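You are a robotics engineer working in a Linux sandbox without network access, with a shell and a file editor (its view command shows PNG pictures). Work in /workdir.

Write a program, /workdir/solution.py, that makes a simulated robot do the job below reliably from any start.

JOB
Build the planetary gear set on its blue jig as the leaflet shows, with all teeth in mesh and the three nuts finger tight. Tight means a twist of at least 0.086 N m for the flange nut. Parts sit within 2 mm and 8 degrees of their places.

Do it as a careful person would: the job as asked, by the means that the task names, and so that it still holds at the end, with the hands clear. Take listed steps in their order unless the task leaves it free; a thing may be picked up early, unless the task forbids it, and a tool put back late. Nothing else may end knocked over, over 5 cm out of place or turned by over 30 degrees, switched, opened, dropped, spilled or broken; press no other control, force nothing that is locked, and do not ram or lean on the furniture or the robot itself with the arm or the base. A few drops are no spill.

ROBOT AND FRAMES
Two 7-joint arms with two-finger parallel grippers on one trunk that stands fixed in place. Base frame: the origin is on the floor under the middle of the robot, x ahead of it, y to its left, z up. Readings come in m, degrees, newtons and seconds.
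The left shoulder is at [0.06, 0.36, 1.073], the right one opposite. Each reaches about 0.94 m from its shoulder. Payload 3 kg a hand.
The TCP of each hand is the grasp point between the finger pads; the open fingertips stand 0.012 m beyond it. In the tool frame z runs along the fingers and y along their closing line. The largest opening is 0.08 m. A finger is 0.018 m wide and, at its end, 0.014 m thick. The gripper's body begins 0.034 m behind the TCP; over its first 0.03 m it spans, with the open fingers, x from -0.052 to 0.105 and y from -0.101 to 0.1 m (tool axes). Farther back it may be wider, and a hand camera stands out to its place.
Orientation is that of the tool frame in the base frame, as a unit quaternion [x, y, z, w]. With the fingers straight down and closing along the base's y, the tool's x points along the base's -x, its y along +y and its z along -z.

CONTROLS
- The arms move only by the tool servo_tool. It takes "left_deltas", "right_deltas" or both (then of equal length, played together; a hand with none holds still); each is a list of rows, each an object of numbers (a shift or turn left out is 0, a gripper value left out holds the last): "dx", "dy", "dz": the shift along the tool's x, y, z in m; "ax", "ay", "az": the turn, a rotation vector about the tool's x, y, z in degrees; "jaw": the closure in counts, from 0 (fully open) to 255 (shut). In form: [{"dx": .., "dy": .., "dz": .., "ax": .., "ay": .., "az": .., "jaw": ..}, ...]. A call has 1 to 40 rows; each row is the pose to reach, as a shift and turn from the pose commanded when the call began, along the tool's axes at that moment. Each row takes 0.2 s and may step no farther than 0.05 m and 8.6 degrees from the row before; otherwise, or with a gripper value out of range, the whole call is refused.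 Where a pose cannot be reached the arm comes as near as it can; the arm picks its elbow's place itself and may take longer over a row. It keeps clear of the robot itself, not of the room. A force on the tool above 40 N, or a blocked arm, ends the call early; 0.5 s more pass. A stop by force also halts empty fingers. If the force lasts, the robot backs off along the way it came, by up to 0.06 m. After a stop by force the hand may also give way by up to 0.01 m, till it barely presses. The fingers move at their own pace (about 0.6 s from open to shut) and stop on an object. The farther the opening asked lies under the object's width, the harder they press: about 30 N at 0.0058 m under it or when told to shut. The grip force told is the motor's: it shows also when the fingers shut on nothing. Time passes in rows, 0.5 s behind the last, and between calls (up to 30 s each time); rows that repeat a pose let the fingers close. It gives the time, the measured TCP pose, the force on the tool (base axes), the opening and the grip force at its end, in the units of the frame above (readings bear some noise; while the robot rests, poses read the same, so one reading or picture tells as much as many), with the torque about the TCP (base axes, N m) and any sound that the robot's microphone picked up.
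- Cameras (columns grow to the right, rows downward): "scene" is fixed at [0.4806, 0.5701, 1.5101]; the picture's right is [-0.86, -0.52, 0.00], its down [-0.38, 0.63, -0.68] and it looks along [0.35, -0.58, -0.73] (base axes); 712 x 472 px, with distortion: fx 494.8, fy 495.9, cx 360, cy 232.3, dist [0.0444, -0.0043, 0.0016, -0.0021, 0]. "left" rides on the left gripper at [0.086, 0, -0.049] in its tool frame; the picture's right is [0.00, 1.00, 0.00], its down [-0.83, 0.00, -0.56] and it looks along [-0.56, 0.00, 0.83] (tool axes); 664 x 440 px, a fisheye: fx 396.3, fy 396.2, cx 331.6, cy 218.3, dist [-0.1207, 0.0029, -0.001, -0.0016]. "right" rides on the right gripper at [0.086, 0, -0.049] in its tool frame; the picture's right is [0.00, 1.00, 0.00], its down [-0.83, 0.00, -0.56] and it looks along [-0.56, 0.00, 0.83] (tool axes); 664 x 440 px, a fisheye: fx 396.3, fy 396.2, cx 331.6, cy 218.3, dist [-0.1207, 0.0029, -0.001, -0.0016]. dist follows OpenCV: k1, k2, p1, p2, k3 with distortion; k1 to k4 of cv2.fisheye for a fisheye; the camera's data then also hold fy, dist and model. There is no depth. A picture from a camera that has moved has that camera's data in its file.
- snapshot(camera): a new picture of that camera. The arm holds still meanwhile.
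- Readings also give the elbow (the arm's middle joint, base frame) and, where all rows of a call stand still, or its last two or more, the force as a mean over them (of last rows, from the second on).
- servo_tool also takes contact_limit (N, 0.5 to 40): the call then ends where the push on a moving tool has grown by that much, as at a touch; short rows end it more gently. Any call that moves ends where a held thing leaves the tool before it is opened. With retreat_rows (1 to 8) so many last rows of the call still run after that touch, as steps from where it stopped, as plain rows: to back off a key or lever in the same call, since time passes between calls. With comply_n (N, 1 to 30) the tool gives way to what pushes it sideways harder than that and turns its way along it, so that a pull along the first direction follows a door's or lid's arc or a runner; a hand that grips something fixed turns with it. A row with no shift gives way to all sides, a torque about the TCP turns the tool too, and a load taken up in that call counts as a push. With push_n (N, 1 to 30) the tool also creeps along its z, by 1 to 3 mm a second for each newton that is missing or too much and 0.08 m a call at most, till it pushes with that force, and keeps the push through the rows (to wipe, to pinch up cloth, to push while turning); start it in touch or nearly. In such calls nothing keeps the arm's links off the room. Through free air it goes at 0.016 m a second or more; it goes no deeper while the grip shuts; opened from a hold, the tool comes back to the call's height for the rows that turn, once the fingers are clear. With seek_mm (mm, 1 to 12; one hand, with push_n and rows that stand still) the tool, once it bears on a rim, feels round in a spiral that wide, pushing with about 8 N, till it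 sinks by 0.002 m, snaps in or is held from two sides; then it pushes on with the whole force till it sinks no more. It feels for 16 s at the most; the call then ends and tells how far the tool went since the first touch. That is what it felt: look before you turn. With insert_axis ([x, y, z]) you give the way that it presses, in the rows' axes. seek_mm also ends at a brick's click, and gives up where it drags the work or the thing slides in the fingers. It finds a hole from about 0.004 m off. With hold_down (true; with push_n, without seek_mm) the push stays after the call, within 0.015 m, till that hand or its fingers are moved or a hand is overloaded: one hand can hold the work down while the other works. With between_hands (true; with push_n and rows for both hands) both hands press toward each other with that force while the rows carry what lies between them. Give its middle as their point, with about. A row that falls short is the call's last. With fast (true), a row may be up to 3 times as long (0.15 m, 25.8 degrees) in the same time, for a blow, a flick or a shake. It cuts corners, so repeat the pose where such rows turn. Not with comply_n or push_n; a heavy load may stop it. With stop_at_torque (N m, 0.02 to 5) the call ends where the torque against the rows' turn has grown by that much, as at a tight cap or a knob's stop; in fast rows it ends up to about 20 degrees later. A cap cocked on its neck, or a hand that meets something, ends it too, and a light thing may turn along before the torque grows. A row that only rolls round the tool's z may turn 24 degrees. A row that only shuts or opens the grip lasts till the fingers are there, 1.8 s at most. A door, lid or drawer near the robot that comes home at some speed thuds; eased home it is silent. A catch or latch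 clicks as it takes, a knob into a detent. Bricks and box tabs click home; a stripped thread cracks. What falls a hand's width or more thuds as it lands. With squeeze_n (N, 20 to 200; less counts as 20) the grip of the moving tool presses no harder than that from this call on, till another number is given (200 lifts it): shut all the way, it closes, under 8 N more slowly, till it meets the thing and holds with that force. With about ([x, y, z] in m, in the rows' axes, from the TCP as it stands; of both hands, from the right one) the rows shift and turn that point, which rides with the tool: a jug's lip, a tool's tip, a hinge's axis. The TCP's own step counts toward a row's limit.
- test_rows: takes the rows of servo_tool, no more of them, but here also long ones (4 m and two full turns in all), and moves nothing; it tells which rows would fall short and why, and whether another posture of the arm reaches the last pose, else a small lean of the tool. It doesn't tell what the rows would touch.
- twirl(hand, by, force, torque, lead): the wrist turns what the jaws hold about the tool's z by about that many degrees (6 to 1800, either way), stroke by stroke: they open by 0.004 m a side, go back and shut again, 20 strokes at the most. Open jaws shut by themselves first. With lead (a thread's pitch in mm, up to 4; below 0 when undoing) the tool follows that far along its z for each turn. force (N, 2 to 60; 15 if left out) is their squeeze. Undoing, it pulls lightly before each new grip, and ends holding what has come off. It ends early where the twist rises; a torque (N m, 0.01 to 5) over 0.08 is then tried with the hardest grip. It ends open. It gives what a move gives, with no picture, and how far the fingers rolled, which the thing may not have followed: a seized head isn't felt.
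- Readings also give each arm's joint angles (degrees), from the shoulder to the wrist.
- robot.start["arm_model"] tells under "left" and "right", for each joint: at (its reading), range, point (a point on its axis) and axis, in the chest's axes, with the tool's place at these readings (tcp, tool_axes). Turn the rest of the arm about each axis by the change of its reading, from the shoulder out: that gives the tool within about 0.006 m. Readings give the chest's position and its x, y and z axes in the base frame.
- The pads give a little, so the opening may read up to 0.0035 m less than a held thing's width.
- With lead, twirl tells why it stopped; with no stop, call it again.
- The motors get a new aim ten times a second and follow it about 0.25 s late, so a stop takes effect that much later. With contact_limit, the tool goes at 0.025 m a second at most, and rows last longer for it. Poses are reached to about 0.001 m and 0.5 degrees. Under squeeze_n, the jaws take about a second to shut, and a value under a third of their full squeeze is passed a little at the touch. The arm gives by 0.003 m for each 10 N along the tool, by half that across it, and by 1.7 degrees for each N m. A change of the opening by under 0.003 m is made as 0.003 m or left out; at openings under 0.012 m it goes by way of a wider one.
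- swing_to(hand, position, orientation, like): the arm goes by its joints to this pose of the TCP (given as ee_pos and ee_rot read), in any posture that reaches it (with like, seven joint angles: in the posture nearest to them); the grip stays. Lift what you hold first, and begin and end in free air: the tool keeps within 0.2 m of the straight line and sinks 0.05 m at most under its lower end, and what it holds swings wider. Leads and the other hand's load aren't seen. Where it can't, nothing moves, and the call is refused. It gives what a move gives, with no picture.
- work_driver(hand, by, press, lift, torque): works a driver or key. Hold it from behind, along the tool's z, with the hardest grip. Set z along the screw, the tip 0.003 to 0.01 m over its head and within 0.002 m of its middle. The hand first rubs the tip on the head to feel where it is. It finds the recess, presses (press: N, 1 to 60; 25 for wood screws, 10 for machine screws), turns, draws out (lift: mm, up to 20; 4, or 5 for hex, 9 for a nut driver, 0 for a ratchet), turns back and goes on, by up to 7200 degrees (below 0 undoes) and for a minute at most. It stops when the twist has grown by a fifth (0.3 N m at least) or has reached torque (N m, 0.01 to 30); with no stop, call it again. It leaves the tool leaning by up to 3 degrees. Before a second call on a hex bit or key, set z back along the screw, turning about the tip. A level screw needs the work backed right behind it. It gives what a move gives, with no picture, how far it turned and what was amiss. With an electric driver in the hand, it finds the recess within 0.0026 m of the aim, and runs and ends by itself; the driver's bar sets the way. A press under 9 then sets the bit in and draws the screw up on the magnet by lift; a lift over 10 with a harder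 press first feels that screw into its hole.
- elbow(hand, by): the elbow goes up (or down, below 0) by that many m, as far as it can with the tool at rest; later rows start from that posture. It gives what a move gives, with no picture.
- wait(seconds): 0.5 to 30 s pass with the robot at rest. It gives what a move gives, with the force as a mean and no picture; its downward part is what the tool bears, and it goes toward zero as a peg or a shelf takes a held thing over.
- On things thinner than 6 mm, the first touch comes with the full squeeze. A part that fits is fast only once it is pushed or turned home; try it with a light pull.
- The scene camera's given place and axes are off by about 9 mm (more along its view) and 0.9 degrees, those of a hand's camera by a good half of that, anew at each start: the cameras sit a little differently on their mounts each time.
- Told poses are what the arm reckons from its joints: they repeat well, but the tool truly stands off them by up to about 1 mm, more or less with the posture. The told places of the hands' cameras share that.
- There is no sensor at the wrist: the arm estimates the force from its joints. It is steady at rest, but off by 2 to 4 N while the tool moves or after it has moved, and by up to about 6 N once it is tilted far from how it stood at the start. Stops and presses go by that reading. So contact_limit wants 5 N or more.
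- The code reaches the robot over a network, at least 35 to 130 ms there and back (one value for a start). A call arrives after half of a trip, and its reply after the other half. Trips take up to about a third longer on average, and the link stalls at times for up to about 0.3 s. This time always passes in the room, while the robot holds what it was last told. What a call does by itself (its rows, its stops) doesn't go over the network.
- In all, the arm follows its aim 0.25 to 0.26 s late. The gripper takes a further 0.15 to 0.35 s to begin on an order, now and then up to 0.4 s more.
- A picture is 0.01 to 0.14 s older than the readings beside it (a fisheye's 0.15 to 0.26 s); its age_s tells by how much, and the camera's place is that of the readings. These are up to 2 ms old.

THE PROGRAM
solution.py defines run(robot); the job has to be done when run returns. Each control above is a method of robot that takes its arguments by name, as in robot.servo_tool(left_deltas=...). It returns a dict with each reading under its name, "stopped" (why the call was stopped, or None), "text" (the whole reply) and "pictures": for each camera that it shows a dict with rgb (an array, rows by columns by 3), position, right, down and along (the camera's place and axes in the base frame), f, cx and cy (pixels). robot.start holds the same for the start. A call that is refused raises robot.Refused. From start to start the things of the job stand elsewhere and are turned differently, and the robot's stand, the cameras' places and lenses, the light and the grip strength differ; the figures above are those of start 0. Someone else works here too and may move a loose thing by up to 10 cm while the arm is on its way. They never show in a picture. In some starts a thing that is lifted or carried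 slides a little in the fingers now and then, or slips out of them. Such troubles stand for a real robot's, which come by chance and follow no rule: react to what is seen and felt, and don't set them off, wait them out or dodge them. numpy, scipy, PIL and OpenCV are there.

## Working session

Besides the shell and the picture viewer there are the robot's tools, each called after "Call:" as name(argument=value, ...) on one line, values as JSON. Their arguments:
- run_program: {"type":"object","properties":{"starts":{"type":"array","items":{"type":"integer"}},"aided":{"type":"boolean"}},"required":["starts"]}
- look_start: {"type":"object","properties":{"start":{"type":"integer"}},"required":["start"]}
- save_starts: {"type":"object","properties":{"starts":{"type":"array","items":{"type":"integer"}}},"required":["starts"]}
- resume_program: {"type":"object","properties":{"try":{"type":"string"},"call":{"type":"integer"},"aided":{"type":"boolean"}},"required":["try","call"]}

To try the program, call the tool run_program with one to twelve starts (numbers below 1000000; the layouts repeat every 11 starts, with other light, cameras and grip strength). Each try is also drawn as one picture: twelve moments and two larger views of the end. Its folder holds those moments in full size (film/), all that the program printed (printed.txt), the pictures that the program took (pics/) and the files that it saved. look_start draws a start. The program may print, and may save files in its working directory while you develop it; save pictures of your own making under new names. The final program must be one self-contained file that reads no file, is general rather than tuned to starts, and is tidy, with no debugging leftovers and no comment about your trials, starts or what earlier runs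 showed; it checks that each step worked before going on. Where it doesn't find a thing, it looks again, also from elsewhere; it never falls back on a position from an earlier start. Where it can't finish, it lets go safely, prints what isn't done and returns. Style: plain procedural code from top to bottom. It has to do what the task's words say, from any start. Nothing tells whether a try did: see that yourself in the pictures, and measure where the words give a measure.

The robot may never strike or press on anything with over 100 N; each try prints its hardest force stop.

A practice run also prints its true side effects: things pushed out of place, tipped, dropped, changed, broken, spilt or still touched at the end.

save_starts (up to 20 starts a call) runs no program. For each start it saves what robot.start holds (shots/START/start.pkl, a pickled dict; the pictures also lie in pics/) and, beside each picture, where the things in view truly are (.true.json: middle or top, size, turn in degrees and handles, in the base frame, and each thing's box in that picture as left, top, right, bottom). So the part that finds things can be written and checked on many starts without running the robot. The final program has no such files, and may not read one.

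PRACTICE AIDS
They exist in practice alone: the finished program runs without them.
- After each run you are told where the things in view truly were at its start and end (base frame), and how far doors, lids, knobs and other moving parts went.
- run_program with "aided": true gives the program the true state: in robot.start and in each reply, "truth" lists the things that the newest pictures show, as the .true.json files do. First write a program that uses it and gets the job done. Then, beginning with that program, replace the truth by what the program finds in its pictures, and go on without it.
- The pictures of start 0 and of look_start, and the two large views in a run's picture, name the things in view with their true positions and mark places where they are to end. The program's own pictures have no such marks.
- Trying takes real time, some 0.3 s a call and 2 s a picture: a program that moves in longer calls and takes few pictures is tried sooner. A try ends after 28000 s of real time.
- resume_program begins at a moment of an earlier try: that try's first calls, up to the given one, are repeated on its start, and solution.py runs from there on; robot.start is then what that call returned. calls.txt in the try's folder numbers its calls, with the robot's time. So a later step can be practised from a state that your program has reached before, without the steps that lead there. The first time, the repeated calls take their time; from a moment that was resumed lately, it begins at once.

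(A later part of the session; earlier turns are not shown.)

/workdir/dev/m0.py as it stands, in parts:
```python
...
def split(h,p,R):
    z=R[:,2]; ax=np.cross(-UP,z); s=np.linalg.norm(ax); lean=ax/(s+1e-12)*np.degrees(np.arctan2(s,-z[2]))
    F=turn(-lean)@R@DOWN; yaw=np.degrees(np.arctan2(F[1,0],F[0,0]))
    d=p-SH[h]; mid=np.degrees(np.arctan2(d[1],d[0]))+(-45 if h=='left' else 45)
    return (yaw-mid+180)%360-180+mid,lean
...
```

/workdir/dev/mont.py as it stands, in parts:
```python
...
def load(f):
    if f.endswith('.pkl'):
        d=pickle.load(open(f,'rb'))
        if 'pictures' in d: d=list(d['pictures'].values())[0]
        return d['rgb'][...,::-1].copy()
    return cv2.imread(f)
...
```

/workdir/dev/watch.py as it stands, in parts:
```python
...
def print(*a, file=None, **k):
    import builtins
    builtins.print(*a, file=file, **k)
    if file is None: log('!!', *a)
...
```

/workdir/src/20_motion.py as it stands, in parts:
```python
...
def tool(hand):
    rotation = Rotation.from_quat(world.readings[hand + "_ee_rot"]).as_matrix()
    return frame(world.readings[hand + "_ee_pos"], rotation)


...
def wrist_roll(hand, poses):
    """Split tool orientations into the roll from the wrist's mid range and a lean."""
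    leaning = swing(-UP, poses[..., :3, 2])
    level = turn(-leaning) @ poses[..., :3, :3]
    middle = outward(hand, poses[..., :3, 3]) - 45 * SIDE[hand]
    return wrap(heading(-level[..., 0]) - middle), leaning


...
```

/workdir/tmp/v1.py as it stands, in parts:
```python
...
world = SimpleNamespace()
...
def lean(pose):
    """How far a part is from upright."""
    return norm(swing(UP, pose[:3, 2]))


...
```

Call:
run_program(starts=[25,28,29,32,33,34,35,37], aided=true)

```text
start 25: the program ran to its end; ended at 1825 s after 963 calls; force stops 0; side effects: none; picture: runs/021_start25/film.png
truly, at the start (base frame, m): bronze thrust washer middle [0.819, -0.252, 0.759], turned -90.0 degrees; needle bearing middle [0.576, 0.013, 0.749], turned -55.0 degrees; planet gear middle [0.631, 0.073, 0.749], turned 173.0 degrees; needle bearing middle [0.644, -0.333, 0.749], turned -27.0 degrees; planet gear middle [0.6, -0.042, 0.749], turned 150.0 degrees; needle bearing middle [0.853, -0.085, 0.749], turned 151.0 degrees; planet gear middle [0.703, -0.35, 0.749], turned -114.0 degrees; sun gear middle [0.74, -0.155, 0.777], turned -130.0 degrees; ring gear middle [0.631, 0.275, 0.755], turned 41.0 degrees; three-armed plate middle [0.792, 0.269, 0.756], turned 84.0 degrees; flange nut middle [0.602, -0.132, 0.763], turned -90.0 degrees; flange nut middle [0.602, -0.198, 0.763], turned -90.0 degrees; flange nut middle [0.601, -0.264, 0.763], turned -90.0 degrees; parts board middle [0.722, -0.199, 0.751], turned -90.0 degrees
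truly, at the end (base frame, m): planet gear middle [0.738, 0.053, 0.789], turned 147.0 degrees; planet gear middle [0.804, 0.014, 0.789], turned 99.0 degrees; planet gear middle [0.738, -0.023, 0.789], turned -116.0 degrees; sun gear middle [0.76, 0.015, 0.809], turned -48.0 degrees; ring gear middle [0.76, 0.015, 0.789], turned 77.0 degrees; three-armed plate middle [0.755, 0.024, 0.807], turned 30.0 degrees; flange nut middle [0.804, 0.015, 0.81], turned -120.0 degrees; flange nut middle [0.738, 0.053, 0.81], turned -55.0 degrees; flange nut middle [0.738, -0.023, 0.818], turned -16.0 degrees; parts board middle [0.725, 0.201, 0.751], turned -90.0 degrees; leaflet middle [0.995, 0.018, 0.873], turned -90.0 degrees; parts board middle [0.722, -0.199, 0.751], turned -90.0 degrees
Setback: the washer is not on its seat.
Setback: the washer is not on its seat.
Setback: something is in the way at the washer.
Setback: the washer is no longer where it was.
Setback: the bearing is no longer where it was.
Setback: the ring slipped out of the fingers.
Setback: the left hand was held up: out of reach.
Setback: the left hand was held up: out of reach.
Setback: the left hand was held up: out of reach.
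Setback: the left hand was held up: out of reach.
Setback: the left hand was held up: out of reach.
Setback: the left hand was held up: out of reach.
Setback: the left hand was held up: out of reach.
Setback: the left hand was held up: out of reach.
Setback: the left hand was held up: out of reach.
Setback: the left hand was held up: out of reach.
Setback: the left hand was held up: out of reach.
Setback: the left hand was held up: out of reach.
Setback: the left hand was held up: out of reach.
Setback: the left hand was held up: out of reach.
Setback: the left hand was held up: out of reach.
Setback: the left hand was held up: out of reach.
Setback: the left hand was held up: out of reach.
Setback: the left hand was held up: out of reach.
Not done: tighten a nut.

start 28: the program ran to its end; ended at 963 s after 626 calls; force stops 0; side effects: none; picture: runs/021_start28/film.png
truly, at the start (base frame, m): bronze thrust washer middle [0.626, -0.057, 0.759], turned -135.0 degrees; needle bearing middle [0.384, 0.037, 0.749], turned -63.0 degrees; planet gear middle [0.68, 0.091, 0.757], turned 32.0 degrees; needle bearing middle [0.788, 0.049, 0.749], turned -37.0 degrees; planet gear middle [0.472, -0.043, 0.749], turned 25.0 degrees; needle bearing middle [0.683, 0.151, 0.759], turned 135.0 degrees; planet gear middle [0.629, 0.043, 0.757], turned 107.0 degrees; sun gear middle [0.723, -0.166, 0.769], turned 42.0 degrees; ring gear middle [0.896, 0.448, 0.757], turned 112.0 degrees; three-armed plate middle [0.665, 0.289, 0.748], turned -117.0 degrees; flange nut middle [0.556, 0.181, 0.763], turned -135.0 degrees; flange nut middle [0.509, 0.134, 0.763], turned -135.0 degrees; flange nut middle [0.462, 0.088, 0.763], turned -135.0 degrees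; parts board middle [0.594, 0.049, 0.751], turned -135.0 degrees
truly, at the end (base frame, m): bronze thrust washer middle [0.76, 0.18, 0.779], turned 179.0 degrees; needle bearing middle [0.791, 0.149, 0.789], turned -90.0 degrees; planet gear middle [0.772, 0.223, 0.789], turned 99.0 degrees; needle bearing middle [0.772, 0.223, 0.789], turned -36.0 degrees; planet gear middle [0.471, -0.044, 0.759], turned 4.0 degrees; needle bearing middle [0.718, 0.169, 0.789], turned -105.0 degrees; planet gear middle [0.791, 0.149, 0.789], turned 147.0 degrees; sun gear middle [0.723, -0.166, 0.769], turned 42.0 degrees; ring gear middle [0.896, 0.448, 0.757], turned 112.0 degrees; three-armed plate middle [0.665, 0.289, 0.748], turned -117.0 degrees; flange nut middle [0.556, 0.181, 0.763], turned -135.0 degrees; flange nut middle [0.509, 0.134, 0.763], turned -135.0 degrees; flange nut middle [0.463, 0.088, 0.763], turned -135.0 degrees; parts board middle [0.594, 0.05, 0.751], turned -135.0 degrees
Setback: something is in the way at the bearing.
Setback: the planet slipped out of the fingers.
Setback: the planet is no longer where it was.
Setback: the planet is no longer where it was.
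Setback: the left hand was held up: out of reach.
Setback: the planet is no longer where it was.
Setback: the planet is no longer where it was.
Setback: the left hand was held up: out of reach.
Setback: the left hand was held up: out of reach.
Setback: the left hand was held up: out of reach.
Setback: the left hand was held up: out of reach.
Setback: the left hand was held up: out of reach.
Setback: the left hand was held up: out of reach.
Setback: the left hand was held up: out of reach.
Not done: put on the planet, put on the sun, put on the ring, put on the plate, put on the nut, put on the nut, put on the nut, tighten a nut, tighten a nut, tighten a nut.

start 29: the program ran to its end; ended at 1253 s after 697 calls; force stops 0; side effects: none; picture: runs/021_start29/film.png
truly, at the start (base frame, m): bronze thrust washer middle [0.833, -0.247, 0.759], turned -90.0 degrees; needle bearing middle [0.565, -0.156, 0.749], turned 5.0 degrees; planet gear middle [0.81, -0.384, 0.749], turned -59.0 degrees; needle bearing middle [0.629, -0.05, 0.749], turned -159.0 degrees; planet gear middle [0.617, 0.022, 0.749], turned 126.0 degrees; needle bearing middle [0.754, -0.196, 0.757], turned 45.0 degrees; planet gear middle [0.732, -0.301, 0.754], turned -10.0 degrees; sun gear middle [0.935, -0.283, 0.769], turned 53.0 degrees; ring gear middle [0.614, 0.261, 0.757], turned -48.0 degrees; three-armed plate middle [0.855, 0.328, 0.754], turned 3.0 degrees; flange nut middle [0.615, -0.129, 0.763], turned -90.0 degrees; flange nut middle [0.615, -0.195, 0.763], turned -90.0 degrees; flange nut middle [0.615, -0.261, 0.763], turned -90.0 degrees; parts board middle [0.725, 0.237, 0.751], turned -88.0 degrees; parts board middle [0.735, -0.195, 0.751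], turned -90.0 degrees
truly, at the end (base frame, m): planet gear middle [0.738, 0.053, 0.789], turned 24.0 degrees; planet gear middle [0.804, 0.015, 0.789], turned 1.0 degrees; planet gear middle [0.738, -0.024, 0.789], turned -95.0 degrees; sun gear middle [0.76, 0.015, 0.809], turned 15.0 degrees; ring gear middle [0.76, 0.015, 0.789], turned 51.0 degrees; three-armed plate middle [0.754, 0.024, 0.807], turned 30.0 degrees; flange nut middle [0.804, 0.015, 0.811], turned 66.0 degrees; flange nut middle [0.738, 0.053, 0.818], turned -46.0 degrees; flange nut middle [0.738, -0.023, 0.818], turned -74.0 degrees; leaflet middle [0.997, 0.025, 0.873], turned -91.0 degrees; parts board middle [0.725, 0.237, 0.751], turned -88.0 degrees; parts board middle [0.735, -0.195, 0.751], turned -90.0 degrees
Setback: the planet is no longer where it was.
Setback: something is in the way at the planet.
Setback: the left hand was held up: out of reach.
Setback: the left hand was held up: out of reach.
Setback: the left hand was held up: out of reach.
Setback: the left hand was held up: out of reach.
Setback: the left hand was held up: out of reach.
Setback: the left hand was held up: out of reach.
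Setback: the left hand was held up: out of reach.
Setback: the left hand was held up: out of reach.
Setback: the left hand was held up: out of reach.
Setback: the left hand was held up: out of reach.
Setback: the left hand was held up: out of reach.
Setback: the left hand was held up: out of reach.
Setback: the left hand was held up: out of reach.
Setback: the left hand was held up: out of reach.
Setback: the left hand was held up: out of reach.
Setback: the left hand was held up: out of reach.
Setback: the left hand was held up: out of reach.
Setback: the left hand was held up: out of reach.
Setback: the left hand was held up: out of reach.
Not done: tighten a nut, tighten a nut, tighten a nut.

start 32: the program ran to its end; ended at 1321 s after 587 calls; force stops 0; side effects: none; picture: runs/021_start32/film.png
truly, at the start (base frame, m): bronze thrust washer middle [0.81, -0.065, 0.759], turned -88.0 degrees; needle bearing middle [0.728, -0.006, 0.757], turned -166.0 degrees; planet gear middle [0.627, 0.137, 0.749], turned 91.0 degrees; needle bearing middle [0.589, 0.234, 0.749], turned 69.0 degrees; planet gear middle [0.657, 0.226, 0.749], turned 81.0 degrees; needle bearing middle [0.674, -0.049, 0.757], turned 90.0 degrees; planet gear middle [0.729, -0.108, 0.757], turned 87.0 degrees; sun gear middle [0.698, -0.218, 0.769], turned 68.0 degrees; ring gear middle [0.665, 0.454, 0.756], turned -102.0 degrees; three-armed plate middle [0.822, 0.4, 0.756], turned -18.0 degrees; flange nut middle [0.588, 0.045, 0.763], turned -88.0 degrees; flange nut middle [0.59, -0.021, 0.763], turned -88.0 degrees; flange nut middle [0.593, -0.087, 0.763], turned -88.0 degrees; parts board middle [0.722, 0.356, 0.751], turned -95.0 degrees; parts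 board middle [0.71, -0.017, 0.751], turned -88.0 degrees
truly, at the end (base frame, m): planet gear middle [0.804, 0.164, 0.789], turned 98.0 degrees; planet gear middle [0.739, 0.203, 0.789], turned 28.0 degrees; planet gear middle [0.738, 0.126, 0.789], turned -141.0 degrees; sun gear middle [0.76, 0.165, 0.809], turned 177.0 degrees; ring gear middle [0.76, 0.164, 0.789], turned 17.0 degrees; three-armed plate middle [0.771, 0.164, 0.807], turned -90.0 degrees; flange nut middle [0.738, 0.203, 0.81], turned -117.0 degrees; flange nut middle [0.804, 0.165, 0.81], turned -154.0 degrees; flange nut middle [0.738, 0.127, 0.81], turned -125.0 degrees; parts board middle [0.722, 0.356, 0.751], turned -95.0 degrees; parts board middle [0.711, -0.017, 0.751], turned -88.0 degrees
Setback: the planet is no longer where it was.
The gear set is built and its nuts are tight.

start 33: the program ran to its end; ended at 1122 s after 587 calls; force stops 0; side effects: none; picture: runs/021_start33/film.png
truly, at the start (base frame, m): bronze thrust washer middle [0.825, -0.164, 0.759], turned -89.0 degrees; needle bearing middle [0.655, 0.025, 0.749], turned 90.0 degrees; planet gear middle [0.792, -0.042, 0.757], turned -41.0 degrees; needle bearing middle [0.722, -0.026, 0.757], turned 132.0 degrees; planet gear middle [0.593, 0.063, 0.749], turned 160.0 degrees; needle bearing middle [0.772, -0.184, 0.757], turned -25.0 degrees; planet gear middle [0.848, -0.296, 0.749], turned 58.0 degrees; sun gear middle [0.762, -0.277, 0.769], turned 130.0 degrees; ring gear middle [0.638, 0.256, 0.757], turned 11.0 degrees; three-armed plate middle [0.823, 0.174, 0.758], turned -149.0 degrees; flange nut middle [0.605, -0.049, 0.763], turned -89.0 degrees; flange nut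 middle [0.606, -0.115, 0.763], turned -89.0 degrees; flange nut middle [0.607, -0.181, 0.763], turned -89.0 degrees; parts board middle [0.735, 0.26, 0.751], turned -90.0 degrees; parts board middle [0.726, -0.113, 0.751], turned -89.0 degrees
truly, at the end (base frame, m): planet gear middle [0.738, 0.026, 0.789], turned -47.0 degrees; planet gear middle [0.804, 0.065, 0.789], turned 25.0 degrees; planet gear middle [0.738, 0.103, 0.789], turned 97.0 degrees; sun gear middle [0.76, 0.065, 0.809], turned -120.0 degrees; ring gear middle [0.76, 0.065, 0.789], turned 37.0 degrees; three-armed plate middle [0.771, 0.065, 0.807], turned -91.0 degrees; flange nut middle [0.804, 0.065, 0.81], turned -155.0 degrees; flange nut middle [0.738, 0.103, 0.81], turned 38.0 degrees; flange nut middle [0.738, 0.027, 0.818], turned -45.0 degrees; parts board middle [0.735, 0.26, 0.751], turned -90.0 degrees; parts board middle [0.726, -0.113, 0.751], turned -89.0 degrees; leaflet middle [0.996, 0.065, 0.873], turned -90.0 degrees
Setback: the planet is no longer where it was.
Setback: the left hand was held up: out of reach.
Setback: the left hand was held up: out of reach.
Setback: the left hand was held up: out of reach.
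Setback: the left hand was held up: out of reach.
Setback: the left hand was held up: out of reach.
Setback: the left hand was held up: out of reach.
Setback: the left hand was held up: out of reach.
Setback: the left hand was held up: out of reach.
Setback: the left hand was held up: out of reach.
Setback: the left hand was held up: out of reach.
Setback: the left hand was held up: out of reach.
Setback: the left hand was held up: out of reach.
Setback: the left hand was held up: out of reach.
Setback: the left hand was held up: out of reach.
Setback: the left hand was held up: out of reach.
Setback: the left hand was held up: out of reach.
Setback: the left hand was held up: out of reach.
Setback: the left hand was held up: out of reach.
Not done: tighten a nut, tighten a nut.

start 34: the program ran to its end; ended at 1437 s after 609 calls; force stops 1, the hardest at 40 N; side effects: none; picture: runs/021_start34/film.png
truly, at the start (base frame, m): bronze thrust washer middle [0.833, -0.247, 0.759], turned -90.0 degrees; needle bearing middle [0.853, -0.111, 0.757], turned 21.0 degrees; planet gear middle [0.698, -0.365, 0.749], turned 98.0 degrees; needle bearing middle [0.811, 0.09, 0.759], turned -78.0 degrees; planet gear middle [0.606, 0.036, 0.749], turned -130.0 degrees; needle bearing middle [0.633, -0.062, 0.749], turned -20.0 degrees; planet gear middle [0.787, -0.347, 0.749], turned 141.0 degrees; sun gear middle [0.949, -0.316, 0.769], turned -28.0 degrees; ring gear middle [0.626, 0.195, 0.757], turned 84.0 degrees; three-armed plate middle [0.768, 0.305, 0.756], turned 96.0 degrees; flange nut middle [0.615, -0.129, 0.763], turned -90.0 degrees; flange nut middle [0.615, -0.195, 0.763], turned -90.0 degrees; flange nut middle [0.615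, -0.261, 0.763], turned -90.0 degrees; parts board middle [0.735, 0.222, 0.751], turned -91.0 degrees; parts board middle [0.735, -0.195, 0.751], turned -90.0 degrees
truly, at the end (base frame, m): planet gear middle [0.738, 0.053, 0.789], turned -142.0 degrees; planet gear middle [0.804, 0.015, 0.789], turned 170.0 degrees; planet gear middle [0.738, -0.023, 0.789], turned 146.0 degrees; sun gear middle [0.76, 0.015, 0.809], turned -77.0 degrees; ring gear middle [0.76, 0.015, 0.789], turned 77.0 degrees; three-armed plate middle [0.754, 0.024, 0.807], turned 30.0 degrees; flange nut middle [0.804, 0.015, 0.81], turned -130.0 degrees; flange nut middle [0.738, 0.053, 0.81], turned -51.0 degrees; flange nut middle [0.738, -0.023, 0.81], turned -38.0 degrees; parts board middle [0.735, 0.222, 0.751], turned -91.0 degrees; parts board middle [0.735, -0.195, 0.751], turned -90.0 degrees
The gear set is built and its nuts are tight.

start 35: the program ran to its end; ended at 1287 s after 769 calls; force stops 0; side effects: none; picture: runs/021_start35/film.png
truly, at the start (base frame, m): bronze thrust washer middle [0.833, -0.147, 0.759], turned -90.0 degrees; needle bearing middle [0.593, 0.098, 0.749], turned -20.0 degrees; planet gear middle [0.734, -0.224, 0.749], turned 87.0 degrees; needle bearing middle [0.56, -0.169, 0.749], turned 134.0 degrees; planet gear middle [0.613, 0.04, 0.749], turned 81.0 degrees; needle bearing middle [0.728, -0.014, 0.757], turned 173.0 degrees; planet gear middle [0.735, -0.126, 0.757], turned -18.0 degrees; sun gear middle [0.65, 0.118, 0.774], turned -76.0 degrees; ring gear middle [0.619, 0.422, 0.755], turned 143.0 degrees; three-armed plate middle [0.801, 0.355, 0.766], turned -89.0 degrees; flange nut middle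 [0.615, -0.029, 0.763], turned -90.0 degrees; flange nut middle [0.615, -0.095, 0.763], turned -90.0 degrees; flange nut middle [0.615, -0.161, 0.763], turned -90.0 degrees; parts board middle [0.735, -0.095, 0.751], turned -90.0 degrees; parts board middle [0.714, 0.354, 0.751], turned -89.0 degrees
truly, at the end (base frame, m): needle bearing middle [0.738, 0.077, 0.789], turned 0.0 degrees; planet gear middle [0.738, 0.077, 0.789], turned -168.0 degrees; needle bearing middle [0.738, 0.153, 0.789], turned -134.0 degrees; planet gear middle [0.804, 0.115, 0.789], turned 0.0 degrees; needle bearing middle [0.804, 0.115, 0.789], turned 157.0 degrees; planet gear middle [0.738, 0.153, 0.789], turned -71.0 degrees; sun gear middle [0.76, 0.115, 0.809], turned -136.0 degrees; ring gear middle [0.724, 0.312, 0.771], turned -166.0 degrees; three-armed plate middle [0.794, 0.356, 0.771], turned -76.0 degrees; flange nut middle [0.615, -0.029, 0.763], turned -90.0 degrees; flange nut middle [0.615, -0.095, 0.763], turned -90.0 degrees; flange nut middle [0.615, -0.161, 0.763], turned -90.0 degrees; parts board middle [0.735, -0.095, 0.751], turned -90.0 degrees; parts board middle [0.714, 0.354, 0.751], turned -89.0 degrees
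Setback: the sun slipped out of the fingers.
Setback: the ring slipped out of the fingers.
Setback: the ring slipped out of the fingers.
Setback: no ring is in sight.
Setback: no ring is in sight.
Setback: no ring is in sight.
Setback: no ring is in sight.
Setback: no ring is in sight.
Setback: no ring is in sight.
Not done: put on the ring, put on the plate, put on the nut, put on the nut, put on the nut, tighten a nut, tighten a nut, tighten a nut.

start 37: the program ran to its end; ended at 1440 s after 621 calls; force stops 1, the hardest at 40 N; side effects: none; picture: runs/021_start37/film.png
truly, at the start (base frame, m): bronze thrust washer middle [0.833, -0.247, 0.759], turned -90.0 degrees; needle bearing middle [0.869, 0.074, 0.749], turned 158.0 degrees; planet gear middle [0.623, -0.021, 0.749], turned -126.0 degrees; needle bearing middle [0.628, 0.053, 0.749], turned -80.0 degrees; planet gear middle [0.679, -0.142, 0.757], turned 60.0 degrees; needle bearing middle [0.815, -0.332, 0.749], turned -77.0 degrees; planet gear middle [0.745, -0.229, 0.757], turned 44.0 degrees; sun gear middle [0.93, -0.306, 0.769], turned 22.0 degrees; ring gear middle [0.61, 0.163, 0.755], turned 83.0 degrees; three-armed plate middle [0.803, 0.288, 0.756], turned -107.0 degrees; flange nut middle [0.615, -0.129, 0.763], turned -90.0 degrees; flange nut middle [0.615, -0.195, 0.763], turned -90.0 degrees; flange nut middle [0.615, -0.261, 0.763], turned -90.0 degrees; parts board middle [0.728, 0.231, 0.751], turned -91.0 degrees; parts board middle [0.735, -0.195, 0.751], turned -90.0 degrees
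truly, at the end (base frame, m): planet gear middle [0.804, 0.014, 0.789], turned -166.0 degrees; planet gear middle [0.738, -0.023, 0.789], turned 98.0 degrees; planet gear middle [0.738, 0.053, 0.789], turned 170.0 degrees; sun gear middle [0.76, 0.015, 0.809], turned -17.0 degrees; ring gear middle [0.76, 0.015, 0.789], turned 83.0 degrees; three-armed plate middle [0.754, 0.005, 0.807], turned 150.0 degrees; flange nut middle [0.804, 0.015, 0.81], turned -139.0 degrees; flange nut middle [0.738, 0.053, 0.81], turned -66.0 degrees; flange nut middle [0.738, -0.023, 0.81], turned -36.0 degrees; parts board middle [0.728, 0.231, 0.751], turned -91.0 degrees; parts board middle [0.735, -0.195, 0.751], turned -90.0 degrees
Setback: something is in the way at the bearing.
The gear set is built and its nuts are tight.
```

```bash
cd /workdir; python3 dev/sum.py runs/021* | grep -v "out of reach" | cut -c1-150; for s in 29 33; do echo; grep -A9 twirl runs/021_start$s/trace.txt | tail -10 | cut -c1-150; done; grep -h "above 40\|over 40\|40 N" runs/021_start3[47]/trace.txt | cut -c1-220
```

```text
== 021_start25 layout 3
100|181 seat washer 0.12 [-1.7 0.2 0. 0.2] true[-0.1 0.3 11.4] y-31.0 t15
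105|186 seat washer 0.21 [-0.7 -0.1 -0.2 -0. ] true[-0.1 0.3 11.4] y-31.0 t15
109|191 seat washer 0.20 [ 1.5 1. -0.1 0.2] true[-0.1 0.3 11.4] y-31.0 t15
109|191 !! Setback: the washer is not on its seat.
153|256 seat washer 0.18 [-0.5 1. 0.1 0. ] true[-0.1 0.3 11.4] y-31.0 t15
153|256 seat washer 0.22 [-0.3 1.2 0.1 0.2] true[-0.1 0.3 11.4] y-31.0 t15
153|256 seat washer 0.19 [-0.1 1.2 -0. 0. ] true[-0.1 0.3 11.4] y-31.0 t15
washer 185|318 in [-0.3 0.6 2.9] up 7
188|322 seat washer 0.03 [-1.2 -1.2 0. 0.1] true[-0.1 0.3 11.4] y30.0 t16
192|326 seat washer 0.20 [-1.1 -0.9 -0. -0. ] true[-0.1 0.3 11.4] y30.0 t16
196|331 seat washer 0.16 [-0.9 0.6 0.1 0. ] true[-0.1 0.3 11.4] y30.0 t16
196|331 !! Setback: the washer is not on its seat.
241|408 seat washer 0.20 [ 1.1 1.4 -0.1 0.1] true[-0.1 0.3 11.4] y30.0 t16
241|408 seat washer 0.25 [-0.9 -0.7 -0.3 0.1] true[-0.1 0.3 11.4] y30.0 t16
241|408 seat washer 0.21 [ 0.7 -1.5 0. 0.1] true[-0.1 0.3 11.4] y30.0 t16
254|433 !! Setback: something is in the way at the washer.
293|474 survey 13 of 13 min 0.55
296|502 !! Setback: the washer is no longer where it was.
339|568 seat washer 0.19 [-0.9 1.2 -0. -0. ] true[-0.1 0.3 11.4] y30.0 t16
339|568 seat washer 0.24 [-1.2 -0.1 -0.1 -0.1] true[-0.1 0.3 11.4] y30.0 t16
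339|568 seat washer 0.21 [-1.1 -0.7 0.3 0.1] true[-0.1 0.3 11.4] y30.0 t16
bearing 414|688 inhand 0.74 [-1.4 -0. 1.1 0.1 -7.5 0.1] used [-1.4 -0. 1.1 0.1 -7.5 0.1] true[ 2.5 -0.3 1.7] y152.0 t0
bearing 423|705 in [-1.7 -0.1 -2.3] up 0
426|708 PICK bearing right tilt 20 cost 3.46 gap 53 at [853.6 -84.7 740. ] lean 0
433|734 !! Setback: the bearing is no longer where it was.
473|779 PICK bearing right tilt 27 cost 4.08 gap 66 at [871.8 -60.2 740.2] lean 0
635|1051 !! Setback: the ring slipped out of the fingers.
ring 694|1144 inhand 0.99 [ 0.9 -0.3 -1. -2.4 0.3 0.1] used [ 0.9 -0.3 -1. -2.4 0.3 0.1] true[ 0. 0.5 -0.9] y77.0 t2
963|1825 !! Not done: tighten a nut.
963|1825 END built 13 tight 2 real 1580 seeks 6
== 021_start28 layout 6
bearing 142|213 in [-1.7 -1.9 -2.5] up 0
175|262 PICK bearing left tilt 38 cost 5.15 gap 26 at [683.3 151. 750.9] lean 0
188|280 !! Setback: something is in the way at the bearing.
234|332 PICK bearing left tilt 0 cost 6.15 gap 26 at [683.7 151. 750. ] lean 0
281|418 !! Setback: the planet slipped out of the fingers.
384|571 !! Setback: the planet is no longer where it was.
427|620 PICK planet left tilt 55 cost 56.79 gap 46 at [918.4 437.8 751.9] lean 40
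433|661 !! Setback: the planet is no longer where it was.
477|710 PICK planet left tilt 55 cost 491.31 gap 46 at [1173.9 172.3 745.2] lean 25
525|793 survey 7 of 7 min 0.59
530|817 !! Setback: the planet is no longer where it was.
573|863 survey 7 of 7 min 0.61
573|863 PICK planet left tilt 55 cost 33.10 gap 46 at [917.5 454.3 751.6] lean 35
579|905 !! Setback: the planet is no longer where it was.
626|963 !! Not done: put on the planet, put on the sun, put on the ring, put on the plate, put on the nut, put on the nut, put on the nut, tighten a n
626|963 END built 6 tight 0 real 848 seeks 3
== 021_start29 layout 7
204|332 !! Setback: the planet is no longer where it was.
311|519 !! Setback: something is in the way at the planet.
350|562 PICK planet left tilt 55 cost 279.70 gap 46 at [1049.8 243.7 752.4] lean 32
ring 475|787 inhand 0.92 [ 0.3 0.1 -0.4 -1.3 0.1 0.4] used [ 0.3 0.1 -0.4 -1.3 0.1 0.4] true[ 1.1 0.3 -1.3] y50.0 t1
697|1253 !! Not done: tighten a nut, tighten a nut, tighten a nut.
697|1253 END built 13 tight 0 real 1123 seeks 4
== 021_start32 layout 10
95|158 SETDOWN [ 577.2 -182.5 740.3] lean 0
209|324 !! Setback: the planet is no longer where it was.
sun 356|567 seek
sun 356|567 in [-0.6 -2.1 -0.2] up 0
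ring 377|600 inhand 0.90 [-0.6 0.1 -1. -1.2 0.3 0.6] used [-0.6 0.1 -1. -1.2 0.3 0.6] true[-0.3 -0.4 -0.8] y17.0 t1
587|1320 END built 13 tight 3 real 1249 seeks 6
== 021_start33 layout 0
98|158 seat washer 0.48 [-1. 0.5 -0.3 0.6] true[-0.4 -0.2 0.8] y-60.0 t0
154|244 PICK bearing left tilt 67 cost 5.16 gap 26 at [646.4 25.3 748.5] lean 91
bearing 174|275 inhand 1.29 [ 0.5 -0. 1. -0. 6.5 -0.4]  true[-0.7 -0.1 2.5] y9.0 t2
242|384 !! Setback: the planet is no longer where it was.
ring 355|537 inhand 0.85 [ 1. -0.4 -0.3 -1.8 0.3 0.1] used [ 1. -0.4 -0.3 -1.8 0.3 0.1] true[-0.4 -0.2 0. ] y37.0 t1
587|1122 !! Not done: tighten a nut, tighten a nut.
587|1122 END built 13 tight 1 real 968 seeks 3
== 021_start34 layout 1
162|260 PICK bearing left tilt 15 cost 4.64 gap 26 at [811.4 89.1 750.1] lean 0
bearing 179|287 inhand 1.15 [-2.9 0. 2.2 0.3 -6.2 0.5] used [-2.9 0. 2.2 0.3 -6.2 0.5] true[2.9 2.7 2.7] y-93.0 t1
bearing 187|309 in [-2.1 -1.4 -2.5] up 0
planet 215|358 in [-0.6 0.3 -2.8] up 0
279|458 PICK sun right tilt 45 cost 4.07 gap 29 at [ 949.5 -316.4 739.8] lean 0
ring 334|541 inhand 1.03 [ 0.2 0. -0.3 -0.2 0.4 0.1] used [ 0.2 0. -0.3 -0.2 0.4 0.1] true[ 0.1 0.6 -0.4] y76.0 t0
609|1437 END built 13 tight 3 real 1183 seeks 6
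== 021_start35 layout 2
washer 94|150 inhand 0.81 [ 0.6 -0. 3.9 -0.4 0.8 0.6] used [ 0.6 -0. 3.9 -0.4 0.8 0.6] true[-0.3 -0.9 -0.8] y-65.0 t0
107|166 seat washer 0.49 [-0.1 0.4 -0.2 0.2] true[ 0.1 0.6 -0. ] y-64.0 t0
bearing 187|274 inhand 1.05 [-2.4 0.2 1.4 -0.1 -4.2 0.1] used [-2.4 0.2 1.4 -0.1 -4.2 0.1] true[0.7 3.6 1.9] y-5.0 t0
bearing 196|294 in [-0.2 -2.3 -1.8] up 0
planet 243|358 inhand 0.94 [-2.1 -0.1 -4.4 -1.3 11.1 1.5] used [-2.1 -0.1 -4.4 -1.3 11.1 1.5] true[ 0.3 -0.2 -4.5] y-72.0 t0
305|463 !! Setback: the sun slipped out of the fingers.
389|572 !! Setback: the ring slipped out of the fingers.
426|610 survey 5 of 5 min 0.57
444|666 !! Setback: the ring slipped out of the fingers.
490|749 seat ring 0.18 [ 1.2 1.6 -0.2 6.6] true[-35.9 197.6 -18. ] y-166.0 t12
490|749 seat ring 0.16 [ 2.1 0.6 -0.6 3.2] true[-35.9 197.6 -18. ] y-166.0 t12
490|749 seat ring 0.10 [ 1.6 0.2 -0.3 6.5] true[-35.9 197.6 -18. ] y-166.0 t12
490|749 survey 3 of 5 min 0.94
490|749 !! Setback: no ring is in sight.
536|836 seat ring 0.13 [ 1.6 -1.2 0.4 6.7] true[-35.9 197.6 -18. ] y-166.0 t12
536|836 seat ring 0.15 [ 2.2 0.5 -0.4 3.2] true[-35.9 197.6 -18. ] y-166.0 t12
536|836 seat ring 0.10 [ 1.7 0.5 -0.3 6.7] true[-35.9 197.6 -18. ] y-166.0 t12
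536|836 survey 3 of 5 min 0.97
536|836 !! Setback: no ring is in sight.
582|925 seat ring 0.18 [ 0.7 1.6 -0.3 6.7] true[-35.9 197.6 -18. ] y-166.0 t12
582|925 seat ring 0.11 [1.3 0.9 0.1 3.2] true[-35.9 197.6 -18. ] y-166.0 t12
582|925 seat ring 0.10 [ 1.7 0.2 -0.1 3.6] true[-35.9 197.6 -18. ] y-166.0 t12
582|925 survey 3 of 5 min 0.71
582|925 !! Setback: no ring is in sight.
628|1013 seat ring 0.17 [ 1.2 1.7 -0.7 6.9] true[-35.9 197.6 -18. ] y-166.0 t12
628|1013 seat ring 0.16 [ 2.3 0.8 -0.4 3.7] true[-35.9 197.6 -18. ] y-166.0 t12
628|1013 seat ring 0.09 [ 1.7 0. -0.4 6.7] true[-35.9 197.6 -18. ] y-166.0 t12
628|1013 survey 3 of 5 min 0.95
628|1013 !! Setback: no ring is in sight.
674|1100 seat ring 0.17 [ 0.8 1.6 -0.3 6.5] true[-35.9 197.6 -18. ] y-166.0 t12
674|1100 seat ring 0.16 [ 2. -0.3 -0.1 2.5] true[-35.9 197.6 -18. ] y-166.0 t12
674|1100 seat ring 0.07 [ 1.3 0.9 -0. 4.5] true[-35.9 197.6 -18. ] y-166.0 t12
674|1100 survey 3 of 5 min 0.96
674|1100 !! Setback: no ring is in sight.
720|1189 seat ring 0.18 [ 1.2 1.6 -0.5 6.9] true[-35.9 197.6 -18. ] y-166.0 t12
720|1189 seat ring 0.15 [ 2.4 0.6 -0.5 3.1] true[-35.9 197.6 -18. ] y-166.0 t12
720|1189 seat ring 0.09 [1.5 1. 0.1 4.5] true[-35.9 197.6 -18. ] y-166.0 t12
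720|1189 survey 3 of 5 min 0.87
720|1189 !! Setback: no ring is in sight.
766|1277 seat ring 0.18 [-0.3 2.1 -0.4 1.9] true[-35.9 197.6 -18. ] y-166.0 t12
766|1277 seat ring 0.16 [ 2.3 1. -0.4 3.2] true[-35.9 197.6 -18. ] y-166.0 t12
766|1277 seat ring 0.11 [ 1.9 0.6 -0.4 6.7] true[-35.9 197.6 -18. ] y-166.0 t12
766|1277 survey 3 of 5 min 0.96
769|1286 !! Not done: put on the ring, put on the plate, put on the nut, put on the nut, put on the nut, tighten a nut, tighten a nut, tighten a nut.
769|1286 END built 8 tight 0 real 1441 seeks 4
== 021_start37 layout 4
158|256 PICK bearing left tilt -29 cost 12.58 gap 41 at [869. 73.3 739.7] lean 0
173|293 !! Setback: something is in the way at the bearing.
212|335 PICK bearing left tilt 25 cost 6.40 gap 78 at [869.2 73.6 739.3] lean 0
sun 357|582 in [-1. -0.4 2.3] up 0
ring 383|625 inhand 1.09 [ 0.5 0.2 -0.9 -0.6 0.2 -0.1] used [ 0.5 0.2 -0.9 -0.6 0.2 -0.1] true[ 0.2 0.2 -0.6] y84.0 t1
621|1440 END built 13 tight 3 real 1258 seeks 5

647 1205.2 twirl l 0 {'by': 800, 'lead': 1.25, 'torque': 0.12} [802.9  12.8 831.1] F [-0.4 -0.7  0.3] M 0.03 gap 43.3 it turns too hard, or the stroke
648 1206.9 servo l 2  [802.9  12.8 831.1] F [-0.3 -0.7  0.3] M 0.02 gap 0.0 
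649 1208.7 servo l 2  [802.3  11.9 831.5] F [ 0.4 -0.6  0.4] M 0.01 gap 0.0 
650 1210.8 servo l 2  [800.8  13.7 832.2] F [-0.9 -1.1  0.5] M -0.10 gap 0.0 
651 1211.6 servo l 2  [799.7  14.2 832.4] F [-0.3 -1.3  0.4] M -0.08 gap 0.0 
652 1212.4 servo l 2  [798.4  14.1 832.2] F [ 0.1 -0.9  0.7] M 0.02 gap 0.0 
653 1213.2 servo l 2  [797.7  14.7 832.5] F [-0.1 -0.1  0.7] M -0.03 gap 0.0 
654 1214.1 servo l 2  [797.6  14.6 832.2] F [0.2 0.1 0.6] M -0.12 gap 0.0 
655 1214.9 servo l 2  [796.8  14.3 832.4] F [0.5 0.  0.2] M -0.01 gap 0.0 
656 1215.8 servo l 2  [796.5  15.1 832.3] F [ 0.4 -0.4 -0.3] M 0.05 gap 0.0 

538 1073.6 twirl l 0 {'by': 800, 'lead': 1.25, 'torque': 0.12} [720.  103.  814.9] F [ 1.2 -1.5  2.9] M -0.02 gap 0.0 the grip shut on nothing ('finge
539 1074.6 servo l 2  [720.  103.  814.9] F [ 1.4 -1.5  2.8] M -0.02 gap 0.0 
540 1075.6 servo l 2  [719.9 103.3 814.8] F [ 1.4 -1.3  1.2] M -0.01 gap 0.0 
541 1076.5 servo l 2  [719.6 103.3 815.1] F [ 1.7 -0.9  0.7] M -0.02 gap 0.0 
542 1077.5 servo l 2  [719.3 104.9 814.9] F [-1.2  2.   2. ] M 0.14 gap 0.0 
543 1078.5 servo l 2  [718.7 106.8 815.3] F [-5.7  7.3  5.1] M 0.04 gap 0.0 
544 1079.5 servo l 2  [718.4 108.9 815.1] F [-8.4  8.8  4.6] M 0.19 gap 0.0 
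545 1080.5 servo l 2  [718.4 110.7 815. ] F [-10.2  14.4   5.8] M 0.31 gap 0.0 
546 1081.5 servo l 2  [719.  113.  815.1] F [-10.7  19.    6.1] M 0.16 gap 0.0 
547 1082.5 servo l 2  [716.4 105.1 817.1] F [-4.2  0.5  4.2] M 0.04 gap 0.0 
294 478.8 servo r 2  [ 946.7 -316.6  791.2] F [-1.8 -1.2  0.3] M -0.07 gap 20.9 stopped in row 1 (right hand): the force on the tool passed its limit at 40 N (the readings are from after the
530 1000.6 servo l 2  [802.8  16.3 829.4] F [-2.5 -2.2  2.5] M 0.16 gap 0.0 stopped in row 2 (left hand): the force on the tool passed its limit at 40 N (the readings are from after the 
```

```bash
cd /workdir; for s in 25 29 33 34 37 32; do echo "== $s"; grep -h twirl runs/021_start$s/log.txt | sed -E 's/ +/ /g; s/the twist at the wrist rose to the torque asked for/TORQUE/' | cut -c1-330; done; awk '$1>=641 && $1<=647 || $1>=657 && $1<=666' runs/021_start29/trace.txt | cut -c1-150; grep -n "^64[67]\|^66[0-2]" runs/021_start29/calls.txt | cut -c1-300
```

```text
== 25
826|1380 twirl [42.7 0.6 49.2] lean 6.7 800.00 6 None 
835|1444 twirl [43.2 1.4 48. ] lean 6.5 800.00 6 None 
841|1478 twirl [45.1 4.6 53.1] lean 6.4 200.00 2 the grip shut on nothing 
862|1527 twirl [44.4 3.7 50.5] lean 6.3 63.00 2 the grip shut on nothing 
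883|1582 twirl [43.4 0.1 45. ] lean 6.0 270.00 4 TORQUE 
900|1650 twirl [-21.9 38.6 46.9] lean 0.7 800.00 6 None 
909|1711 twirl [-22.1 38.3 44.3] lean 0.4 800.00 6 None 
918|1784 twirl [-22. 38.8 41. ] lean 0.8 603.00 7 TORQUE 
== 29
611|1032 twirl [43.4 0.4 48. ] lean 6.4 800.00 6 None 
620|1096 twirl [43.6 0.7 46. ] lean 5.8 800.00 6 None 
626|1132 twirl [42.8 3.4 50.9] lean 5.9 200.00 2 the grip shut on nothing 
647|1205 twirl [42.8 -1.7 51. ] lean 6.1 124.00 5 it turns too hard, or the strokes slip, at about 0.09 N m 
== 33
490|765 twirl [43.8 -0.2 45.3] lean 0.3 800.00 6 None 
499|828 twirl [43.9 0.6 42.9] lean 0.5 800.00 6 None 
504|884 twirl [43.9 0.3 40.9] lean 0.2 590.00 6 TORQUE 
521|952 twirl [-21.9 38. 45.5] lean 0.8 800.00 6 None 
529|1013 twirl [-21.9 37.5 45.9] lean 0.6 800.00 6 None 
538|1074 twirl [-40.4 37.8 35.7] lean 0.4 607.00 5 the grip shut on nothing 
== 34
476|798 twirl [42.7 0.8 48.9] lean 6.3 800.00 6 None 
484|863 twirl [43.9 0.3 47.3] lean 6.5 800.00 6 None 
493|914 twirl [54.3 4. 55.6] lean 6.4 200.00 2 the grip shut on nothing 
514|985 twirl [43.2 0.8 51.1] lean 6.6 203.00 3 the grip shut on nothing 
533|1027 twirl [42.7 0.3 42.4] lean 6.1 156.00 3 TORQUE 
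547|1097 twirl [-22.2 37.6 46.4] lean 0.7 800.00 6 None 
554|1157 twirl [-25.7 41.2 46. ] lean 0.5 800.00 6 None 
564|1221 twirl [-21.8 37.7 44.7] lean 0.4 599.00 6 TORQUE 
584|1299 twirl [-21.9 -37.9 45.9] lean 0.4 800.00 6 None 
593|1364 twirl [-22.3 -37.6 42.8] lean 0.5 800.00 6 None 
597|1418 twirl [-22. -37.4 40.4] lean 0.2 577.00 6 TORQUE 
== 37
516|867 twirl [43.8 0.4 48.6] lean 6.3 800.00 6 None 
520|926 twirl [42.9 0.6 48.6] lean 6.4 800.00 6 None 
526|996 twirl [43. 1.1 46.9] lean 5.9 565.00 7 TORQUE 
542|1033 twirl [42.2 1.1 43.2] lean 5.9 43.00 2 TORQUE 
556|1100 twirl [-22. 37.9 47.1] lean 0.5 800.00 6 None 
565|1164 twirl [-22. 38.2 46.7] lean 0.5 800.00 6 None 
571|1222 twirl [-21.6 37.9 43.1] lean 0.4 625.00 6 TORQUE 
591|1300 twirl [-21.5 -38.5 45.1] lean 0.4 800.00 6 None 
600|1364 twirl [-21.4 -38.2 42. ] lean 0.7 800.00 6 None 
609|1424 twirl [-21.9 -38.3 41.3] lean 0.3 577.00 6 TORQUE 
== 32
502|820 twirl [43.4 0.5 44. ] lean 0.4 800.00 6 None 
511|882 twirl [43.3 -0.5 41.6] lean 0.4 800.00 6 None 
516|938 twirl [42.9 0.1 40.8] lean 0.7 589.00 6 TORQUE 
532|1006 twirl [-22.4 38.3 46.6] lean 0.2 800.00 6 None 
541|1068 twirl [-22.4 37.5 44.6] lean 0.7 800.00 6 None 
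545|1120 twirl [-22.3 37.7 40.9] lean 180.0 571.00 6 TORQUE 
561|1188 twirl [-22.4 -38. 43.6] lean 0.2 800.00 6 None 
567|1248 twirl [-22.3 -37.9 45.3] lean 0.2 800.00 6 None 
576|1305 twirl [-22.6 -37.7 40.4] lean 0.3 574.00 6 TORQUE 
641 1152.8 servo l 2  [804.8  14.9 841.8] F [-1.7 -0.7 -0.8] M 0.07 gap 21.1 
642 1153.8 servo l 2  [803.8  14.7 841.7] F [-0.8 -0.6 -0.4] M 0.04 gap 21.1 
643 1154.8 servo l 2  [803.7  14.3 842.5] F [-0.4  0.   0. ] M -0.04 gap 21.1 
644 1155.9 servo l 2  [803.7  14.3 842.4] F [-0.4  0.  -0.1] M -0.04 gap 21.1 
645 1156.9 servo l 2  [804.6  14.6 842.5] F [-1.  -0.6  0.4] M -0.13 gap 21.1 
646 1159.3 servo l 9 {'contact_limit': 8} [804.1  14.2 822. ] F [0.5 0.  0. ] M 0.08 gap 21.1 
647 1205.2 twirl l 0 {'by': 800, 'lead': 1.25, 'torque': 0.12} [802.9  12.8 831.1] F [-0.4 -0.7  0.3] M 0.03 gap 43.3 it turns too hard, or the stroke
657 1216.6 servo l 2  [795.5  15.  832.5] F [ 0.2 -0.2 -0.1] M 0.11 gap 0.0 
658 1218.0 servo l 2  [796.6  16.4 834.2] F [3.1 0.1 1.6] M 0.07 gap 20.4 
659 1219.1 servo l 2  [796.3  15.2 840.3] F [ 0.7  0.1 -0.4] M -0.12 gap 20.9 
660 1219.9 servo l 21  [795.3  15.  840.5] F [ 2.1 -0.3  0.1] M -0.07 gap 20.7 
661 1220.8 servo l 19  [795.2  15.  840.5] F [ 2.3 -0.5  0.4] M -0.07 gap 20.7 
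662 1221.8 servo l 2  [793.9  14.9 889.6] F [-1.3 -0.1  0.6] M -0.01 gap 21.1 
663 1222.6 servo l 19  [794.7  16.4 889.4] F [-1.4 -0.6  0. ] M -0.01 gap 21.1 
664 1223.4 servo l 19  [794.6  16.3 889.4] F [-1.4 -0.6  0. ] M -0.01 gap 21.1 
665 1224.3 servo l 19  [794.6  16.3 889.4] F [-1.5 -0.6  0.1] M -0.01 gap 21.1 
666 1225.1 servo l 19  [794.6  16.3 889.3] F [-1.4 -0.6  0. ] M -0.01 gap 21.1 
646:646 1159.3 s servo_tool
647:647 1205.2 s twirl
660:660 1219.9 s servo_tool
661:661 1220.8 s servo_tool
662:662 1221.8 s servo_tool
```

```bash
cd /workdir; cat > tmp/j.py <<'E'
exec(open('dev/data.py').read())
for s in (25,28,29,33,34):
    fs=sorted(glob.glob(f'runs/021_start{s}/cp_*.pkl'),key=lambda f:int(f.split('cp_')[1][:-4]))
    n,d=pickle.load(open(fs[-1],'rb')); vars(world).update(d)
    print(s,n,np.array(world.readings['left_joint angles']),'roll %.0f'%wrist_roll('left',tool('left'))[0],tool('left')[:3,3]*1000,'lean %.0f'%(180-lean(tool('left'))))
    print('   cps',[int(f.split('cp_')[1][:-4]) for f in fs][:24])
p=pickle.load(open(glob.glob('shots/*/start.pkl')[0],'rb')); m=p['arm_model']['left']; print([ (j['range']) for j in (m['joints'] if 'joints' in m else m.values()) if isinstance(j,dict)])
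E
python3 tmp/j.py; awk '$1>=290 && $1<=297' runs/021_start34/trace.txt | cut -c1-110; echo;  awk '$1>=384 && $1<=389 || $1>=439 && $1<=444 || $1>=301 && $1<=305' runs/021_start35/trace.txt | cut -c1-110; echo; awk '$1>=630 && $1<=635' runs/021_start25/trace.txt | cut -c1-110; grep -h -A1 "PICK ring" runs/021*/log.txt | sed -E 's/ +/ /g' | grep -v '^--' | paste - - | cut -c1-170
```

```text
25 956 [ -30.4   89.1   94.3   87.   -89.1   94.8 -208.8] roll 162 [699.9 102.  905.9] lean 1
   cps [0, 37, 74, 109, 153, 196, 241, 254, 293, 296, 339, 364, 395, 426, 433, 473, 496, 528, 556, 584, 614, 635, 672, 708]
28 616 [163.6 -86.2 -91.2  51.3 -86.2  91.5  20.5] roll 45 [819.3 167.5 899.5] lean 0
   cps [0, 40, 84, 115, 145, 175, 188, 234, 267, 281, 323, 352, 380, 384, 427, 433, 477, 483, 525, 530, 573, 579, 586, 592]
29 690 [  -4.9   85.8   84.1   50.8  -86.1   81.4 -208.9] roll 175 [794.6  16.3 889.3] lean 7
   cps [0, 37, 74, 103, 134, 165, 196, 204, 243, 270, 297, 311, 350, 354, 393, 425, 454, 482, 514, 546, 572, 599, 661, 664]
33 580 [ -29.2   83.3   86.3   84.2  -83.1   86.2 -208.7] roll 163 [717.1 101.8 888.9] lean 1
   cps [0, 37, 74, 98, 130, 154, 184, 210, 235, 242, 281, 307, 332, 367, 393, 423, 451, 481, 511, 551, 554, 556, 558, 560]
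34 572 [ 17.1  49.4  10.4  74.7  -9.7  57.  -39.6] roll 1 [738.   51.6 866.9] lean 0
   cps [0, 37, 74, 100, 128, 162, 190, 218, 253, 279, 310, 345, 376, 409, 439, 466, 541, 572]
[]
290 473.1 servo r 2  [ 946.6 -316.   814.6] F [-1.4 -1.6  1.2] M 0.24 gap 28.6 
291 474.1 servo r 2  [ 945.5 -316.3  814.6] F [-1.6  0.2  1.8] M -0.04 gap 28.6 
292 475.1 servo r 2  [ 945.7 -315.3  814.2] F [-1.4 -0.2  1.7] M -0.12 gap 28.6 
293 477.7 servo r 10 {'contact_limit': 8} [ 946.5 -316.7  790.3] F [-1.6 -0.3  3.4] M -0.01 gap 28.6 
294 478.8 servo r 2  [ 946.7 -316.6  791.2] F [-1.8 -1.2  0.3] M -0.07 gap 20.9 stopped in row 1 (right hand):
295 480.2 servo r 4  [ 946.  -316.   811.6] F [-1.6  0.8 -4.8] M -0.15 gap 20.9 
296 481.7 servo r 4  [ 946.2 -316.9  890.4] F [ 0.7  0.4 -3.1] M -0.07 gap 20.9 
297 483.1 servo r 3  [ 840.2 -316.6  890.1] F [-0.6  0.8 -2.4] M -0.01 gap 20.9 

301 456.8 servo l 2  [646.6 118.4 817.9] F [-0.5 -0.2  0.4] M 0.04 gap 28.8 
302 459.4 servo l 10 {'contact_limit': 8} [646.8 117.8 793.8] F [ 0.4 -0.4  0.5] M 0.16 gap 28.8 
303 460.7 servo l 2  [646.8 117.9 794.6] F [-1.3 -0.1  1.1] M 0.12 gap 21.1 
304 462.1 servo l 4  [646.7 117.8 815.4] F [-0.4 -0.5 -3.2] M -0.01 gap 21.1 
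384 562.7 servo l 2  [658.9 372.8 793.6] F [0.9 0.2 0.8] M 0.10 gap 18.7 
385 565.2 servo l 10 {'contact_limit': 8} [658.7 372.7 770.8] F [0.3 0.  1.6] M 0.25 gap 18.7 
386 566.6 servo l 2  [658.  372.8 770.3] F [-1.5 -0.6  0.4] M 0.35 gap 10.1 
387 567.9 servo l 4  [658.3 373.3 791.6] F [ 0.2  0.9 -4.8] M 0.24 gap 10.1 
388 569.3 servo l 4  [658.1 371.8 889.4] F [ 0.3  0.3 -3.6] M 0.12 gap 10.3 
439 658.8 servo l 2  [729.5 327.8 801.2] F [-0.2  0.2  0.5] M 0.13 gap 18.0 
440 659.8 servo l 2  [729.8 326.7 800.4] F [-0.4 -0.1  0.6] M 0.18 gap 18.0 
441 662.3 servo l 10 {'contact_limit': 8} [730.1 327.4 777.5] F [-0.2 -0.2  1.4] M 0.02 gap 18.0 
442 663.6 servo l 2  [730.1 327.4 777.5] F [-0.3 -0.3  1.4] M 0.04 gap 10.6 
443 665.0 servo l 4  [729.9 328.3 798.1] F [-0.1 -0.6 -4.4] M -0.01 gap 10.8 

630 1041.5 servo l 2  [668.6 225.7 793.8] F [-0.1  0.  -0.1] M 0.00 gap 18.6 
631 1044.2 servo l 10 {'contact_limit': 8} [669.1 225.3 769.3] F [-0.6  1.4  0.4] M 0.16 gap 18.6 
632 1045.6 servo l 2  [669.2 225.4 769.5] F [-1.4  2.6  1.5] M 0.11 gap 10.6 
633 1047.0 servo l 4  [668.7 225.5 791.1] F [ 0.7 -0.2 -3.7] M -0.05 gap 10.6 
634 1048.4 servo l 4  [669.1 225.3 888.6] F [ 0.9  1.  -6.2] M -0.08 gap 11.0 
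619|1026 PICK ring left tilt 0 cost 2.47 gap 19 at [631.2 274.1 746. ] lean 5	634|1048 got [-0.4 0. 0.4] gap 11.00 N 21.90
675|1115 PICK ring right tilt 0 cost 2.03 gap 19 at [696.8 164.6 747.6] lean 0	691|1141 got [-0. 0.6 -0.2] gap 10.30 N 21.80
459|762 PICK ring left tilt 0 cost 2.25 gap 19 at [615.3 260.6 747.8] lean 6	472|782 got [ 0.1 -0.6 0.4] gap 10.00 N 31.40
362|576 PICK ring left tilt 0 cost 2.48 gap 19 at [666.1 452.8 747.4] lean 6	374|595 got [-0.2 -0.3 -0.3] gap 10.60 N 35.90
337|515 PICK ring left tilt 0 cost 2.01 gap 19 at [638.9 255.7 746.7] lean 0	352|534 got [-0.1 -0.2 0.5] gap 10.20 N 24.70
315|513 PICK ring right tilt 0 cost 2.00 gap 19 at [626.6 194.6 747.7] lean 0	331|538 got [-0.2 0.5 0.3] gap 10.00 N 44.30
376|551 PICK ring left tilt 0 cost 2.50 gap 19 at [619.5 420.9 745.9] lean 5	388|569 got [-0. -0.6 0.4] gap 10.30 N 24.70
429|646 PICK ring left tilt 0 cost 2.07 gap 19 at [724.3 267.2 750.1] lean 9	444|666 !! Setback: the ring slipped out of the fingers.
365|597 PICK ring right tilt 0 cost 2.00 gap 19 at [610.2 163.8 745.4] lean 5	380|622 got [ 0.1 -0.2 -0.1] gap 10.40 N 43.10
```

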